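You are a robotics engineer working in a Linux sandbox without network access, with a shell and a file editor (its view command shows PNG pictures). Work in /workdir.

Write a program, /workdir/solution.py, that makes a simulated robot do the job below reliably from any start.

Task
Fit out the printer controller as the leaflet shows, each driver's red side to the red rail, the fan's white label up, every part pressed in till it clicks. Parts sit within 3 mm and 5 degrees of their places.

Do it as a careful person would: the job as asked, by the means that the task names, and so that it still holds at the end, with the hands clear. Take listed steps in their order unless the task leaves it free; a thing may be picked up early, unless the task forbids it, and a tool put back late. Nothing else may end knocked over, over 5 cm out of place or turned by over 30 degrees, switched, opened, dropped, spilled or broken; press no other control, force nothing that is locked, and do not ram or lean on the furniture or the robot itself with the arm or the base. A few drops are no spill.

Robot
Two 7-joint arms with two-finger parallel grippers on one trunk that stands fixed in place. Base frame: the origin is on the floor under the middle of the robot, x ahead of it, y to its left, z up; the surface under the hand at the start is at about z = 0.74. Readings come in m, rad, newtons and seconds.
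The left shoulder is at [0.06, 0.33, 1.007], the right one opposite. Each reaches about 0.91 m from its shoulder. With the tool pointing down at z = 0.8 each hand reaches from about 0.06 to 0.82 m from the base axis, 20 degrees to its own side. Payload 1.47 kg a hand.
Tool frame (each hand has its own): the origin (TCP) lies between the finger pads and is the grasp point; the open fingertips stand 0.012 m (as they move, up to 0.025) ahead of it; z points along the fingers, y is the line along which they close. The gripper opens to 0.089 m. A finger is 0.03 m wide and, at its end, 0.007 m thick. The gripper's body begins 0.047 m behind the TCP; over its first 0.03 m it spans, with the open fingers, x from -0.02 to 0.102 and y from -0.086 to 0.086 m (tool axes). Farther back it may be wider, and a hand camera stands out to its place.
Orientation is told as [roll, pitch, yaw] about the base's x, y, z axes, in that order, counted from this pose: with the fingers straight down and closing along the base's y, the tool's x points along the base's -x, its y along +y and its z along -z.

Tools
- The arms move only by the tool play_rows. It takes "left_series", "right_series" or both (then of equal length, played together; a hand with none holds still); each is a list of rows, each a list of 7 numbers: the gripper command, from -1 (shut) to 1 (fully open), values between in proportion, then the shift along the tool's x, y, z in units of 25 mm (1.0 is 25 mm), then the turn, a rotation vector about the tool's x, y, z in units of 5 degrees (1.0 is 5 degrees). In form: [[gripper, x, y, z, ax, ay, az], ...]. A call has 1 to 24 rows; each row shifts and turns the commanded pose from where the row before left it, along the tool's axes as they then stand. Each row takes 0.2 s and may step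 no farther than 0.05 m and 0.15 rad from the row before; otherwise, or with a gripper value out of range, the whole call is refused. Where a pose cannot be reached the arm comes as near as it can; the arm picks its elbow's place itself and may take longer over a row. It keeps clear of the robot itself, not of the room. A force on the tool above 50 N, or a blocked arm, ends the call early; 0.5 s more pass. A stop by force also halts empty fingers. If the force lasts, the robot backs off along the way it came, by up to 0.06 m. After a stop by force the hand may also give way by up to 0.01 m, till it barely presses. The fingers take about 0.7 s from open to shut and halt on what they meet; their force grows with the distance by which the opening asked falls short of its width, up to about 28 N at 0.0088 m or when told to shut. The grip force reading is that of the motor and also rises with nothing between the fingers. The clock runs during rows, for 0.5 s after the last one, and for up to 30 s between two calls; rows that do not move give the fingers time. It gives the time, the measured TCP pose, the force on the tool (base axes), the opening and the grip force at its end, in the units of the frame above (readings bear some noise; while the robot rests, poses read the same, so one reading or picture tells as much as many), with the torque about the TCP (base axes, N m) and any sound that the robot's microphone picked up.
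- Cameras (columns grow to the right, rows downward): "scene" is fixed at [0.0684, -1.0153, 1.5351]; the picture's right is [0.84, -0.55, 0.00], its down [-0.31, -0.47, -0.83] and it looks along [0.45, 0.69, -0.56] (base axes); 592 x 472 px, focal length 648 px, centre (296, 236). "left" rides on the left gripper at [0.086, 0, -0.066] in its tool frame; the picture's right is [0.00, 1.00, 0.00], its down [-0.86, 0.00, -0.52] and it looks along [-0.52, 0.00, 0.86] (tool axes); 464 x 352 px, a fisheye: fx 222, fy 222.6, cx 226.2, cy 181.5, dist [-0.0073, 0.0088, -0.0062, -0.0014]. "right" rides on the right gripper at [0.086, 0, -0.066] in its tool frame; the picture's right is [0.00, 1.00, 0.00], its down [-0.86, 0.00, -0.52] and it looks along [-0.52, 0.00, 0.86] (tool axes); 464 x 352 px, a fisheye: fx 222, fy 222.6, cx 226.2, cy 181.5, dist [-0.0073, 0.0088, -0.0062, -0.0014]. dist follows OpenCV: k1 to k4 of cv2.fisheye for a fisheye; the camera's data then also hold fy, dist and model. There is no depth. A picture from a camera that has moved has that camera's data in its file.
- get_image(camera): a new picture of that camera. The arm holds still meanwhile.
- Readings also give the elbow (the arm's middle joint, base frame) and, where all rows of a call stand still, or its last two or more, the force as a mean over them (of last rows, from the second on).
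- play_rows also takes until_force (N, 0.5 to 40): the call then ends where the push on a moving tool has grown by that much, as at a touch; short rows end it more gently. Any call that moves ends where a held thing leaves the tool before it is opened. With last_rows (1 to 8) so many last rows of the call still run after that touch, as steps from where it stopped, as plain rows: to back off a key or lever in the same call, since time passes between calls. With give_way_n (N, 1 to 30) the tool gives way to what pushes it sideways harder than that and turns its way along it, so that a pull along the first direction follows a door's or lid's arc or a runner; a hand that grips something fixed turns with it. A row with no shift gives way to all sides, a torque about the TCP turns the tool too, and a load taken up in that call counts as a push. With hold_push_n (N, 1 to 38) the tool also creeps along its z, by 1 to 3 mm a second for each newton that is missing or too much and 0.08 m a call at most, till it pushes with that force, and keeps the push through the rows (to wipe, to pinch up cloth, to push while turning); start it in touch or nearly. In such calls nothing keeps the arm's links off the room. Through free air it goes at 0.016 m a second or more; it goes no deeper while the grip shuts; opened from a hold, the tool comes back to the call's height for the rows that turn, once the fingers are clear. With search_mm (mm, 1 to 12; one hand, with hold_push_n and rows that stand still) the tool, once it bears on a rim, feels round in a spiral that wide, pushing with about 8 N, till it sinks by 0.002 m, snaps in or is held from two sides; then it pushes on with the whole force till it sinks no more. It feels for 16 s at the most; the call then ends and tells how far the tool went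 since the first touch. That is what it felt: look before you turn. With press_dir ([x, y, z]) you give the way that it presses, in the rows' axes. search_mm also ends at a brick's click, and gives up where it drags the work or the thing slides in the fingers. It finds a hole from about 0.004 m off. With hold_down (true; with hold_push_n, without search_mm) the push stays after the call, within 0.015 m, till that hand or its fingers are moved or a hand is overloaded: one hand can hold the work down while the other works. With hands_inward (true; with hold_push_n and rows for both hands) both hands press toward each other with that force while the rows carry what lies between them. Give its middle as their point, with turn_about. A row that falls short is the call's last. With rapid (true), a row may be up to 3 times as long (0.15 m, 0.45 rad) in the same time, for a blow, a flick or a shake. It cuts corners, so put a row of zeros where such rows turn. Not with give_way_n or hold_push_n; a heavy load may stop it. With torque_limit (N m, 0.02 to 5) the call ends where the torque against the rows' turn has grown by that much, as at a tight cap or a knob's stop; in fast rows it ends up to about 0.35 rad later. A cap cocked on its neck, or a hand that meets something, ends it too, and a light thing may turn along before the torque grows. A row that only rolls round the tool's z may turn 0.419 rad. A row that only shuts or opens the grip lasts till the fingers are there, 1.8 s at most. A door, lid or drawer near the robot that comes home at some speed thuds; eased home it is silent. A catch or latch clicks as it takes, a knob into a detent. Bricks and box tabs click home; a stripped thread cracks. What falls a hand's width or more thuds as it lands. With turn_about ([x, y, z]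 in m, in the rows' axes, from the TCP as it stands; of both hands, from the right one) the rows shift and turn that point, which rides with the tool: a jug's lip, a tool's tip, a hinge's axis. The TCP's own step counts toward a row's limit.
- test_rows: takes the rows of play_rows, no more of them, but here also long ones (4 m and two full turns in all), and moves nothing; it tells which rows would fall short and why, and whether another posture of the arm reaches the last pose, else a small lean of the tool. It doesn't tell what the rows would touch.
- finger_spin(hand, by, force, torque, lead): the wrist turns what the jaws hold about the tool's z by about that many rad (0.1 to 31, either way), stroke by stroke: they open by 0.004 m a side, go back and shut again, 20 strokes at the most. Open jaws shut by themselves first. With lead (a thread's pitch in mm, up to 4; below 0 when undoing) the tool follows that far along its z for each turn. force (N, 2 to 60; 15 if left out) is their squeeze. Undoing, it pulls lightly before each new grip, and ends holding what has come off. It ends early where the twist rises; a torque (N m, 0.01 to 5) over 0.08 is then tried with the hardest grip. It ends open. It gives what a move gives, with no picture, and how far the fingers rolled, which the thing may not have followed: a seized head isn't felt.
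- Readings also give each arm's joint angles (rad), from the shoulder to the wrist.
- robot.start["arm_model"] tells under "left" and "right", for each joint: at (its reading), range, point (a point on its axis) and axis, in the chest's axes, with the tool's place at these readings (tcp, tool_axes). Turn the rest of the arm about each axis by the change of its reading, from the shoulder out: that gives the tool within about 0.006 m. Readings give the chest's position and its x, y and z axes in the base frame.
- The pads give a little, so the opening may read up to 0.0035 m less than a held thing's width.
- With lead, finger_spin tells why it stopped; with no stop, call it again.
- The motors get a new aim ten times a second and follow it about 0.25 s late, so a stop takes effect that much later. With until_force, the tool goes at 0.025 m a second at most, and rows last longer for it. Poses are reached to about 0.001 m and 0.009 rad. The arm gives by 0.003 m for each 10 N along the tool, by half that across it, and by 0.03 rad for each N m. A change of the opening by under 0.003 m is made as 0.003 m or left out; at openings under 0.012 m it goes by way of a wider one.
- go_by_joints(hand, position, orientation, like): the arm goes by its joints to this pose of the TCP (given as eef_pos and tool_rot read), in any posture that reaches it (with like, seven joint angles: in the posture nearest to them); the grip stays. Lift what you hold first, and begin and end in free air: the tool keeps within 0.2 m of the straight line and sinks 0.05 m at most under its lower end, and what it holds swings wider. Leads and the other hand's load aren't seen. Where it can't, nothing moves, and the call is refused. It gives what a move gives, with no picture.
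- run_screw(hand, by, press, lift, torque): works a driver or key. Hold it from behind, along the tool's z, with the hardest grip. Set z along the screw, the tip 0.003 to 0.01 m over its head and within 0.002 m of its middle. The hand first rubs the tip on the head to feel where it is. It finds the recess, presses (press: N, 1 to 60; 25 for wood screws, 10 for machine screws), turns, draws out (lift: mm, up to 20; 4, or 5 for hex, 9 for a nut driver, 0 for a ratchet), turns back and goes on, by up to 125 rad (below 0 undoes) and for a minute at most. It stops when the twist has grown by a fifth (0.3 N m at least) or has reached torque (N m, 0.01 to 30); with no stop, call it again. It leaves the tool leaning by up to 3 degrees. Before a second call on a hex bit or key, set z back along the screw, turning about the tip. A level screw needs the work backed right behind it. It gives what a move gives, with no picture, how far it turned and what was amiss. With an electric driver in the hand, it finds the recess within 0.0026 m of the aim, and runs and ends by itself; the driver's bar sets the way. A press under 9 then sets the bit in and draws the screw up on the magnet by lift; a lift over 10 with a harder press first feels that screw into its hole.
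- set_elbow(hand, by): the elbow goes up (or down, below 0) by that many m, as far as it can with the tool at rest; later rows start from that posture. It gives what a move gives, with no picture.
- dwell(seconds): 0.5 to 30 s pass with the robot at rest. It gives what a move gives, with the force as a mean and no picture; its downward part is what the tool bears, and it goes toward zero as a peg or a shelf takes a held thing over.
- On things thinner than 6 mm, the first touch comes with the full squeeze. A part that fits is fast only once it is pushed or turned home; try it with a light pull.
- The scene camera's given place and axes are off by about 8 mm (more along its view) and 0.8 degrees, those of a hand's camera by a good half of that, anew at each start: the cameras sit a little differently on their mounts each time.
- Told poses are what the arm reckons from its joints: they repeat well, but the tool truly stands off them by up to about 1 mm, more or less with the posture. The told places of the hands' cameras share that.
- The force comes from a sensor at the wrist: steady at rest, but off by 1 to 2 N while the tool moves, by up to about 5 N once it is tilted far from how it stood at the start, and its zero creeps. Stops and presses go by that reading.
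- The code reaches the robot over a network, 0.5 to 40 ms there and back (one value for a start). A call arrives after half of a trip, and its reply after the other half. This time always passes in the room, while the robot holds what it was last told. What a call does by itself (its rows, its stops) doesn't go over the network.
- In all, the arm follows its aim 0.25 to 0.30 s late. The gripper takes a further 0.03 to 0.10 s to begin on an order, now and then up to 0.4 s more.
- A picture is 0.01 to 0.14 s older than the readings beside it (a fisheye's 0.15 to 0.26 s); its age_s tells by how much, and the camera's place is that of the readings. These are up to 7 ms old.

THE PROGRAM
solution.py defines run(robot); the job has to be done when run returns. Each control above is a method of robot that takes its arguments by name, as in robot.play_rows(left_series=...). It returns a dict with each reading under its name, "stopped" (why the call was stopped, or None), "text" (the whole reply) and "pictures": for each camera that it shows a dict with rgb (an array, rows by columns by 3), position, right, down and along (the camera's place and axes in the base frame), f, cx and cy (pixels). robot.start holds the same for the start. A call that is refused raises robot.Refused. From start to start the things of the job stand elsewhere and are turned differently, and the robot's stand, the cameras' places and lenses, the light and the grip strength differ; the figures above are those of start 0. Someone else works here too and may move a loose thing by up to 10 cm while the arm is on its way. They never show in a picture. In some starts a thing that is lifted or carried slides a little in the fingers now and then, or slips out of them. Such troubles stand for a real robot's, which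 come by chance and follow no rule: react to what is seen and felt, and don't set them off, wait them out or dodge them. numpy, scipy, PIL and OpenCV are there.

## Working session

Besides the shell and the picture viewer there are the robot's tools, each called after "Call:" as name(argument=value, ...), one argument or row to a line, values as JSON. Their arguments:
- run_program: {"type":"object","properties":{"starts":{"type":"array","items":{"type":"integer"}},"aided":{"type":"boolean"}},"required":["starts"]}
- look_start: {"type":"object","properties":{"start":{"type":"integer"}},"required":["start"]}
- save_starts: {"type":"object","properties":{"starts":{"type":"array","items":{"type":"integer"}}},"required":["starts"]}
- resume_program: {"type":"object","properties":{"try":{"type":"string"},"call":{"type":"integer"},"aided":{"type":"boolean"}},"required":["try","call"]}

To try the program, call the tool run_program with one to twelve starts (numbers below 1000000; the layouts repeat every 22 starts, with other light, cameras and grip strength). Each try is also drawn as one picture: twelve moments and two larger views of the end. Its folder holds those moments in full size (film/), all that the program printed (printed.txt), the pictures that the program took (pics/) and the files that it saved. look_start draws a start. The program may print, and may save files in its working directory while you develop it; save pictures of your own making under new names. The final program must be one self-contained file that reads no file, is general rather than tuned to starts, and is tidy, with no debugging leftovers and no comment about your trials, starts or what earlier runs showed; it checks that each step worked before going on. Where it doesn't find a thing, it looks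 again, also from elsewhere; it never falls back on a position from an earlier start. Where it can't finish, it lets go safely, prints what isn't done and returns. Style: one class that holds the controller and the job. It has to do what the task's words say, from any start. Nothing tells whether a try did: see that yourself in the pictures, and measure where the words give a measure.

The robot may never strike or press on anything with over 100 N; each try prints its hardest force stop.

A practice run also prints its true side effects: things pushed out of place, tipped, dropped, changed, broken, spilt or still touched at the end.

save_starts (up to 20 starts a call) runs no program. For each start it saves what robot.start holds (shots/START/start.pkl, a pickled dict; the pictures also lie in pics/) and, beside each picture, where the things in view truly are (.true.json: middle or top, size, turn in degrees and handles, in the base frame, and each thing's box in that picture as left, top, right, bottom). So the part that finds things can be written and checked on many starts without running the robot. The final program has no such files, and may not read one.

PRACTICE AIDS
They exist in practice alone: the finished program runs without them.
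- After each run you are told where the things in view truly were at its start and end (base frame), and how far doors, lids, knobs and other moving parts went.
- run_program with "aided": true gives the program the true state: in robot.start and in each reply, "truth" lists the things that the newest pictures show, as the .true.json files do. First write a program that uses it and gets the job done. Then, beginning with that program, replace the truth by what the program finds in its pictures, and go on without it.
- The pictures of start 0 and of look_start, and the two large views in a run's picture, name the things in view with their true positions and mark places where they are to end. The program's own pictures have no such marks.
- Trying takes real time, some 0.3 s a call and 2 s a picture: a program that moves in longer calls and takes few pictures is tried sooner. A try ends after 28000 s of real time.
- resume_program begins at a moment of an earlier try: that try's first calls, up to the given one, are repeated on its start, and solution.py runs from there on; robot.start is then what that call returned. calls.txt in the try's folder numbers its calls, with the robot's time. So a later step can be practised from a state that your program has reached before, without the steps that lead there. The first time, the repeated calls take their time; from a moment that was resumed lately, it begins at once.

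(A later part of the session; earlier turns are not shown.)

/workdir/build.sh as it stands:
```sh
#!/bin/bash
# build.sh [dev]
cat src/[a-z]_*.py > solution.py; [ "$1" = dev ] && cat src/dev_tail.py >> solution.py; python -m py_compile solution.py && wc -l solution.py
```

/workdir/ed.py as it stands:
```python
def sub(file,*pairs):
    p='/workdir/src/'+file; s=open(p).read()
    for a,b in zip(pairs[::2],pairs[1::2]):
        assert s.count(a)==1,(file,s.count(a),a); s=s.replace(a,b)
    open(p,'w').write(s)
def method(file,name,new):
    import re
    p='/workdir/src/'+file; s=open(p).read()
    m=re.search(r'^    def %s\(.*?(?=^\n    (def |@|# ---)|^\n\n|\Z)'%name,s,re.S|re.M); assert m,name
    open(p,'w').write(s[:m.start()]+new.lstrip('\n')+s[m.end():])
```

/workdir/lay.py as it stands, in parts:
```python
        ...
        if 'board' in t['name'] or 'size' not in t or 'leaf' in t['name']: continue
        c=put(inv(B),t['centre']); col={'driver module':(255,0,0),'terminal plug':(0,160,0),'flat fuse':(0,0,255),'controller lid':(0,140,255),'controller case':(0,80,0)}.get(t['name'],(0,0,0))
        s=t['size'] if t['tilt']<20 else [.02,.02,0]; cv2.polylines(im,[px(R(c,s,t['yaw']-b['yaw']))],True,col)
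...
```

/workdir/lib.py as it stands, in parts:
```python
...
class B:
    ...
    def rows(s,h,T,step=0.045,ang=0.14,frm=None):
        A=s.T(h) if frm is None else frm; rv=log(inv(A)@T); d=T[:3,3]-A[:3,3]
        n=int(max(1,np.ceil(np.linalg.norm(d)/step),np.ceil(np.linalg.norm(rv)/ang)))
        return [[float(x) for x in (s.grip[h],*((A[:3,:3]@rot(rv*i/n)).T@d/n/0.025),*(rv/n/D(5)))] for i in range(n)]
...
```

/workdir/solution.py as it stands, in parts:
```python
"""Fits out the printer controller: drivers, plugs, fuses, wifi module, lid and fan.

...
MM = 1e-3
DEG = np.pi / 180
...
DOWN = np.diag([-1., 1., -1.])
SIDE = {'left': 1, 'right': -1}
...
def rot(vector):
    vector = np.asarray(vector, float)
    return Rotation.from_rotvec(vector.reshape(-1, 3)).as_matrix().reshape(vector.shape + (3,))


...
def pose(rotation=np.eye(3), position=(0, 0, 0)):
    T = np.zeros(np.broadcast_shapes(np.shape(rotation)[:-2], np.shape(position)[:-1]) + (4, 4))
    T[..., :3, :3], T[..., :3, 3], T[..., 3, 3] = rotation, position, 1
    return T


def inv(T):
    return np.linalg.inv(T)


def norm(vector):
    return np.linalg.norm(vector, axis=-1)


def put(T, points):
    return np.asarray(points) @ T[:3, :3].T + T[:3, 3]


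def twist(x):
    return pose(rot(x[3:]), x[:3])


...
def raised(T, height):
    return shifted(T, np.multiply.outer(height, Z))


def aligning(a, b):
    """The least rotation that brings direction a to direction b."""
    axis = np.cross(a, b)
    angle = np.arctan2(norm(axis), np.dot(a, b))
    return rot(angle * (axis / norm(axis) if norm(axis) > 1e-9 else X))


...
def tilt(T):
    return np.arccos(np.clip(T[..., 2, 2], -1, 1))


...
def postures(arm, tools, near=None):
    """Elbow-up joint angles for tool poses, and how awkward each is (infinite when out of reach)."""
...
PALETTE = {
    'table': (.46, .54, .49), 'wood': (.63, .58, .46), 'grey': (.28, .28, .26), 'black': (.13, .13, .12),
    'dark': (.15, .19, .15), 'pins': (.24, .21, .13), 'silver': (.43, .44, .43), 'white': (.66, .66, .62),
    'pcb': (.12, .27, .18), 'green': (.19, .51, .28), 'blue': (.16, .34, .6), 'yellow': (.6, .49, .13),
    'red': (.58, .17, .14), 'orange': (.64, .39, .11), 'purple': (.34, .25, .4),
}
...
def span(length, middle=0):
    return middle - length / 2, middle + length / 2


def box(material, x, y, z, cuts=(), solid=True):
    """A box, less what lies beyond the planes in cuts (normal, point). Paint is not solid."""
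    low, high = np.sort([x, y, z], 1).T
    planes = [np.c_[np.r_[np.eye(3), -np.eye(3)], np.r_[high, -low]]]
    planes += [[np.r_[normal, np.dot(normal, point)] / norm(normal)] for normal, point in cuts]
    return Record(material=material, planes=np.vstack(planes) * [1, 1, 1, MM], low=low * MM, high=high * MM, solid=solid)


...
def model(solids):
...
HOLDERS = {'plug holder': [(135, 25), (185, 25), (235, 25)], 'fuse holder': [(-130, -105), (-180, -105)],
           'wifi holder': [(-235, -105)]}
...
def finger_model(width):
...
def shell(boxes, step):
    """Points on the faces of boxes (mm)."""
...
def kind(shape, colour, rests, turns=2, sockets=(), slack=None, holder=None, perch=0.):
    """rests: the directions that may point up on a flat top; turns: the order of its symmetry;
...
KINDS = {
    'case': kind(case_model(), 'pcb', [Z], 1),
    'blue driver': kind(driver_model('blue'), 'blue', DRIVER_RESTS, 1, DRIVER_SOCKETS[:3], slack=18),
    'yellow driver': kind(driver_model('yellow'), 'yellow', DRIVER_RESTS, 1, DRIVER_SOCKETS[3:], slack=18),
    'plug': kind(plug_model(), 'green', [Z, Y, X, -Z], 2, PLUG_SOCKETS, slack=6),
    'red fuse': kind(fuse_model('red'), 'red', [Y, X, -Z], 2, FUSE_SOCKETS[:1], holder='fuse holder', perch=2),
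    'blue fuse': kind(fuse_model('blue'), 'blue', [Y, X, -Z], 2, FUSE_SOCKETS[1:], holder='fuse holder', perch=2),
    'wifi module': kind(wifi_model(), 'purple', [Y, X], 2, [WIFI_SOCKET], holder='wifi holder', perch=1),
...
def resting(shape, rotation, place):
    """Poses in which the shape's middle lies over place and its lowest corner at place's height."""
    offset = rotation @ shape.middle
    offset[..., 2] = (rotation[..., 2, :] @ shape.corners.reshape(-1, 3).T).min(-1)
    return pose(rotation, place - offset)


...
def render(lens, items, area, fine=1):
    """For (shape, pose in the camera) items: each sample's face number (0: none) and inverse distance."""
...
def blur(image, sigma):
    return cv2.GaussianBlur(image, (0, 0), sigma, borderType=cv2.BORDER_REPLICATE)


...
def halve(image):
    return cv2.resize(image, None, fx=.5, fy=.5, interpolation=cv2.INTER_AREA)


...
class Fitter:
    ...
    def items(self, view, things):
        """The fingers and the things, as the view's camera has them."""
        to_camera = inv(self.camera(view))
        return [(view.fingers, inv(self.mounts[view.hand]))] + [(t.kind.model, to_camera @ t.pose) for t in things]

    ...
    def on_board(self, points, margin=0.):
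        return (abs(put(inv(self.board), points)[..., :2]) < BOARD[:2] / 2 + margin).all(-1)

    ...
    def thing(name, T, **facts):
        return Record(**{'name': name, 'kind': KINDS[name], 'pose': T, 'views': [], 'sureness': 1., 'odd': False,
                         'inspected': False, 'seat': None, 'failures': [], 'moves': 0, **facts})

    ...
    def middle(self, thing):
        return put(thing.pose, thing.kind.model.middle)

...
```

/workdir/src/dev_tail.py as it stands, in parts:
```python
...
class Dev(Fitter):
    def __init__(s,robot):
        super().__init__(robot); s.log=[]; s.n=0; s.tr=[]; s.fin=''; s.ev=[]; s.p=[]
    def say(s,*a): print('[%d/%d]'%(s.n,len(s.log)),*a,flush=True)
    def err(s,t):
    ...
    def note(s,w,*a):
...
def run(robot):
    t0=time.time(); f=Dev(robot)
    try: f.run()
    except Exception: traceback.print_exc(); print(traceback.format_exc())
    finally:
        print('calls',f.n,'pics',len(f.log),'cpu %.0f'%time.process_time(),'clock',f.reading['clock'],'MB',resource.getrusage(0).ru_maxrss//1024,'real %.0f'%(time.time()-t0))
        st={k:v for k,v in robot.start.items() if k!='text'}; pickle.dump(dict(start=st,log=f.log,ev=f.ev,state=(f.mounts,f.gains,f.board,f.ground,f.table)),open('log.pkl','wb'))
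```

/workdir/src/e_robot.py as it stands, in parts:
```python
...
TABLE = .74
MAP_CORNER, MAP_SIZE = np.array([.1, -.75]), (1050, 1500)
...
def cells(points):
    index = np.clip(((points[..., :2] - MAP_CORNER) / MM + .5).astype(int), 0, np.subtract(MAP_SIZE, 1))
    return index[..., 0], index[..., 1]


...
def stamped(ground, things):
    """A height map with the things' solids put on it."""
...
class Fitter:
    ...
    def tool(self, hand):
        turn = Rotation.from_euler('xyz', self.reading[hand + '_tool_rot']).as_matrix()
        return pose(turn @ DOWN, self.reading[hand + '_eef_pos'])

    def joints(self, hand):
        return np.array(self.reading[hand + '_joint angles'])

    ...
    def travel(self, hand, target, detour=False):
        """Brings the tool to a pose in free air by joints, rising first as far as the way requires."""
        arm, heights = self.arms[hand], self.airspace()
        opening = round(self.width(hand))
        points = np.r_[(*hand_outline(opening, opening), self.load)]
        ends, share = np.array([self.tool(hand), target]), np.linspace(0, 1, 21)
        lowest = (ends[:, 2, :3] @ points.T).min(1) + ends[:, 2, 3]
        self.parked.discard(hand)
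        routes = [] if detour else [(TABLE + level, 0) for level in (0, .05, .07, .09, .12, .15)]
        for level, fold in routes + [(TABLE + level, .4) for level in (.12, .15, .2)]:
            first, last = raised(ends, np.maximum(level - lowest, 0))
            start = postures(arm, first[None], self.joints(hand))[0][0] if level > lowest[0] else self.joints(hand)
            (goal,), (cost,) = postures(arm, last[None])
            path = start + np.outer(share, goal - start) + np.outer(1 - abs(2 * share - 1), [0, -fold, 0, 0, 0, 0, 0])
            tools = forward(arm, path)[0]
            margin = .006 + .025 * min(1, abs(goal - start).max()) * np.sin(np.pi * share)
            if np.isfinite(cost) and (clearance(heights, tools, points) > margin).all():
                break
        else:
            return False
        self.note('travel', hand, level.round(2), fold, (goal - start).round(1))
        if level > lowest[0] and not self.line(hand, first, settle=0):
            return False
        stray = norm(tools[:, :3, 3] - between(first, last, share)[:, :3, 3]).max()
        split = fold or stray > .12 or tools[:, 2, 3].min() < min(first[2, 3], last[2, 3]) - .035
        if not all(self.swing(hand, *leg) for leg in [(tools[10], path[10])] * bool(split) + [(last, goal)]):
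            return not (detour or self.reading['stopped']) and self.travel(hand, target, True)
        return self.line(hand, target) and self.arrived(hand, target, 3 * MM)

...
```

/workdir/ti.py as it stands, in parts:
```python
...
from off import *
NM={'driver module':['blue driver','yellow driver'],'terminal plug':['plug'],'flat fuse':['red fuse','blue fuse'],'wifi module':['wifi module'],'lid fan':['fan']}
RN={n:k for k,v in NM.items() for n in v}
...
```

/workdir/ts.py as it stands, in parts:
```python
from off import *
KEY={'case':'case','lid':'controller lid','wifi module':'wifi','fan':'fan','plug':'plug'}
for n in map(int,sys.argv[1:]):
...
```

```bash
cd /workdir; . ./env.sh; python - <<'E'
from ed import *
sub('e_robot.py',"        self.note('travel', hand, level.round(2), fold, (goal - start).round(1))\n","")
sub('dev_tail.py',"except Exception: traceback.print_exc(); print(traceback.format_exc())","except Exception as e: open('trace.txt','w').write(traceback.format_exc()); print('Traceback',repr(e),[x.lineno for x in traceback.extract_tb(e.__traceback__)])",
"        st={k:v","        print('.'*1400+' (see printed.txt)') if 0 else None; st={k:v")
sub('dev_tail.py',"print('.'*1400+' (see printed.txt)') if 0 else None; ","")
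# log to a file, so that the reply stays short
sub('dev_tail.py',"def say(s,*a): print('[%d/%d]'%(s.n,len(s.log)),*a,flush=True)","def say(s,*a): print('[%d/%d]'%(s.n,len(s.log)),*a,flush=True,file=s.out)",
"super().__init__(robot); s.log=[]","super().__init__(robot); s.out=open('log.txt','w'); s.log=[]")
s=open('rep.py').read().replace("T=open(d+'/printed.txt').read()","T=open(d+'/log.txt').read()+open(d+'/printed.txt').read()").replace("'/workdir/runs/%s_*'%sys.argv[1]","'/workdir/runs/%s_*'%sys.argv[1] if sys.argv[1]!='m' else '/workdir/tmp/mock_*'")
open('rep.py','w').write(s)
E
cat > mock.py <<'E'
# kinematic mock robot: mock.py LAYOUT[:dropchance[:seed]] ...  (needs ./build.sh dev) -> tmp/mock_startN/log.txt
import sys,os,json,glob,contextlib
exec(compile(open('/workdir/solution.py').read(),'/workdir/solution.py','exec'))
NAMES={'controller case':['case'],'driver module':['blue driver']*3+['yellow driver']*2,'terminal plug':['plug']*3,'flat fuse':['red fuse','blue fuse'],'wifi module':['wifi module'],'controller lid':['lid'],'lid fan':['fan']}
def layout(n):
    tr={}
    for p in [p for m in (n,n+22) for p in glob.glob('/workdir/shots/%d/pics/*.true.json'%m)]:
        d=json.load(open(p))
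        for k in (d if isinstance(d,list) else d['things']):
            if 'size' in k: tr[k['name'],tuple(k['centre'])]=k
    for p in glob.glob('/workdir/runs/*_start*/log.pkl'):
        if int(p.split('start')[1].split('/')[0])%22==n and int(p.split('/')[3][:3])>=12 and len(tr)<15:
            for l in pickle.load(open(p,'rb'))['log'][:8]:
                for k in l['truth'] or []:
                    if 'size' in k and not any(a==k['name'] and norm(np.subtract(b,k['centre']))<.004 for a,b in tr): tr[k['name'],tuple(k['centre'])]=k
    return list(tr.values())
class Mock:
    class Refused(Exception): pass
    def __init__(s,n,drop,seed):
        s.rng=np.random.default_rng(seed); s.drop=drop; s.r=dict(pickle.load(open('/workdir/runs/014_start137/log.pkl','rb'))['start']); s.start=dict(s.r)
        f=s.f=Fitter(s); s.T={h:f.tool(h) for h in SIDE}; s.held=None; s.things=[]; left={k:list(v) for k,v in NAMES.items()}; L=layout(n)
        b=[k for k in L if 'board' in k['name']][0]; f.board=pose(rot(b['yaw']*DEG*Z),[*b['centre'][:2],.752])
        for k in L:
            if left.get(k['name']):
                name=left[k['name']].pop(0); R=rot(k['yaw']*DEG*Z); R=rot(-k['tilt']*DEG*Y)@R if name=='case' else R@rot(s.rng.choice([-1,1])*k['tilt']*DEG*X)
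                s.things.append(f.thing(name,pose(R,k['centre']-R@KINDS[name].model.middle),true=k['name'],on=None))
        print('missing',sum(left.values(),[]))
        s.fixed=[(KINDS[a].model,f.board@pose(position=[x*MM,y*MM,0])) for a,P in HOLDERS.items() for x,y in P]
        s.fixed+=[(model([box('wood',span(660),span(280),(-12,0))]),f.board),(model([box('white',span(420),(168,360),(-12,253),[((0,-2.1,1),(0,168,-12))])]),f.board)]
    def reply(s,**k):
        for h in SIDE:
            s.r[h+'_eef_pos']=s.T[h][:3,3].tolist(); s.r[h+'_tool_rot']=Rotation.from_matrix(s.T[h][:3,:3]@DOWN).as_euler('xyz').tolist()
        if s.held: s.held[0].pose=s.T[s.held[1]]@s.held[2]
        for t in s.things*2:
            if t.on and not(s.held and s.held[0] is t): t.pose=t.on[0].pose@t.on[1]
        return {**s.r,'stopped':None,'heard':None,**k}
    def fall(s,far):
        t=s.held[0]; s.held=None; k=t.kind; m=s.f.middle(t)
        if t.on or k.holder and not far and tilt(t.pose)<.2 and s.f.on_board(m): return
        up=max([u*q for u in k.rests for q in ([1,1,1],[-1,-1,1])],key=lambda u:t.pose[2,:3]@u); R=aligning(t.pose[:3,:3]@up,Z)@t.pose[:3,:3]
        if far and not k.large: m=m+np.r_[s.rng.normal(0,.015,2),0]; R=rot(s.rng.uniform(0,6)*Z)@aligning(k.rests[1],Z)
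        g=np.zeros(MAP_SIZE,np.float32)+TABLE; z=max(TABLE+.012*s.f.on_board(m),stamped(g,[o for o in s.things if o is not t])[cells(m)])
        t.pose=resting(k.model,R,np.r_[m[:2],z])
    def go_by_joints(s,hand,position,orientation,like):
        far=norm(s.T[hand][:3,3]-position)>.1; s.T[hand]=pose(Rotation.from_euler('xyz',orientation).as_matrix()@DOWN,position); s.r[hand+'_joint angles']=like; r=s.reply()
        if s.held and far and s.rng.random()<s.drop: s.fall(True); s.r[hand+'_width']=0; return s.reply(stopped='the held thing left the tool')
        return r
    def play_rows(s,hold_push_n=0,**k):
        h='left' if 'left_series' in k else 'right'; rows=np.array(k[h+'_series']); w=(rows[0,0]+1)*44.5
        assert norm(rows[:,1:4]).max()<=2 and norm(rows[:,4:]).max()*5*DEG<=.15
        for r in rows: s.T[h]=s.T[h]@twist(r[1:]*np.repeat([.025,5*DEG],3))
        s.r[h+'_joint angles']=postures(s.f.arms[h],s.T[h][None],np.array(s.r[h+'_joint angles']))[0][0].tolist(); s.reply()
        if w>1:
            if s.held and s.held[1]==h: s.fall(False)
        elif not s.held:
            for t in s.things:
                if norm(s.f.middle(t)-s.T[h][:3,3])>.11 or s.r[h+'_width']==0: continue
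                p=put(inv(s.T[h])@t.pose,shell([np.transpose(c[[0,7]])/MM for c in t.kind.model.corners],1.5))/MM
                p=p[(abs(p[:,0])<15)&(p[:,2]<24.6)&(abs(p[:,1])<s.r[h+'_width']*500)]
                if len(p): w=np.ptp(p[:,1]); s.held=(t,h,inv(s.T[h])@t.pose); t.on=None; break
        else: w=s.r[h+'_width']/MM
        s.r[h+'_width']=w*MM
        if hold_push_n>20 and s.held:
            t=s.held[0]; b=[o for o in s.things if o.name==('lid' if t.name=='fan' else 'case')][0]; t.pose=raised(t.pose,.002); t.on=(b,inv(b.pose)@t.pose); s.held=(t,h,inv(s.T[h])@t.pose); return s.reply(heard='snap')
        return s.reply()
    def get_image(s,camera):
        lens=s.f.lenses[camera]; C=inv(s.T[camera]@s.f.mounts[camera]); it=[(finger_model(s.r[camera+'_width']/MM),inv(s.f.mounts[camera]))]+[(m,C@T) for m,T in s.fixed+[(t.kind.model,t.pose) for t in s.things]]
        col=np.vstack([[PALETTE['table']]]+[np.array(list(PALETTE.values()))[m.materials]*(.8+.2*(m.planes[:,:3]@(inv(C)@T)[:3,:3].T@[.2,.3,.93]))[:,None] for m,T in it])
        im=blur(halve(np.float32(col)[render(lens,it,np.r_[0,0,lens.size],2)[0]]),.6); im=np.uint8(np.clip(im+s.rng.normal(0,.006,im.shape),0,1)*255)
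        return s.reply(pictures={camera:dict(rgb=im)},truth=[dict(name=t.true,centre=s.f.middle(t),size=0,tilt=round(tilt(t.pose)/DEG),yaw=0) for t in s.things])
for a in sys.argv[1:]:
    n,drop,seed=(list(map(float,a.split(':')))+[0,0])[:3]; d='/workdir/tmp/mock_start%d'%(n+22*seed); os.makedirs(d,exist_ok=True); os.chdir(d)
    with open('printed.txt','w') as o,contextlib.redirect_stdout(o): run(Mock(int(n),drop,int(seed)))
E
./build.sh dev; head -c 300 shots/0/pics/*scene.true.json; ls shots | tr '\n' ' '; time timeout 560 ./two.sh mock.py 0 7:.12; python rep.py m
```

```text
1616 solution.py
{"time_s": 0.0, "things": [{"name": "controller case", "centre": [0.506, -0.087, 0.759], "size": [0.168, 0.108, 0.02], "yaw": -21.0, "tilt": 6, "foot_top_z": [0.739, 0.779], "box": [181, 244, 273, 301]}, {"name": "driver module", "centre": [0.741, -0.33, 0.76], "size": [0.017, 0.021, 0.023], "yaw": 0 1 10 11 12 13 14 15 16 17 18 19 2 20 21 22 23 24 25 3 4 44 45 5 6 7 8 9 mock_start0 L0 fitted 13 grips:27 over:1 case:1 | calls 855 pics 116 cpu 186 clock 0.0 MB 516 real 186 | 
mock_start7 L7 fitted 13 grips:32 drop:4 aside:5 over:1 tfail:4 stop:4 | calls 974 pics 135 cpu 217 clock 0.0 MB 341 real 217 | 
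real	3m38.097s
user	6m41.560s
sys	0m1.178s
```

```bash
cd /workdir; wc -l solution.py src/*.py; ls
```

```text
  1616 solution.py
   149 src/a_geometry.py
   198 src/b_shapes.py
   188 src/c_vision.py
    43 src/d_grasps.py
    41 src/dev_gather.py
    57 src/dev_tail.py
   152 src/e_robot.py
   366 src/f_seeing.py
   152 src/g_planning.py
   311 src/h_handling.py
  3273 total
__pycache__
ba.py
base.py
build.sh
core.py
dims.py
ed.py
env.sh
exp1.py
exp2.py
exp3.py
exp4.py
exp5.py
exp6.py
exp7.py
kin.py
lay.py
lib.py
lib2.py
m5.py
mk.sh
mock.py
mont.py
off.py
pal.py
pics
rep.py
runs
shapes.py
sheet.py
shots
show.py
solution.py
src
start0
t1.py
t2.py
t3.py
t4.py
t5.py
t6.py
t7.py
t8.py
tc.py
tdry.py
ti.py
ti2.py
ti3.py
tmp
tp.py
tpl.py
ts.py
two.sh
up.py
vis.py
```

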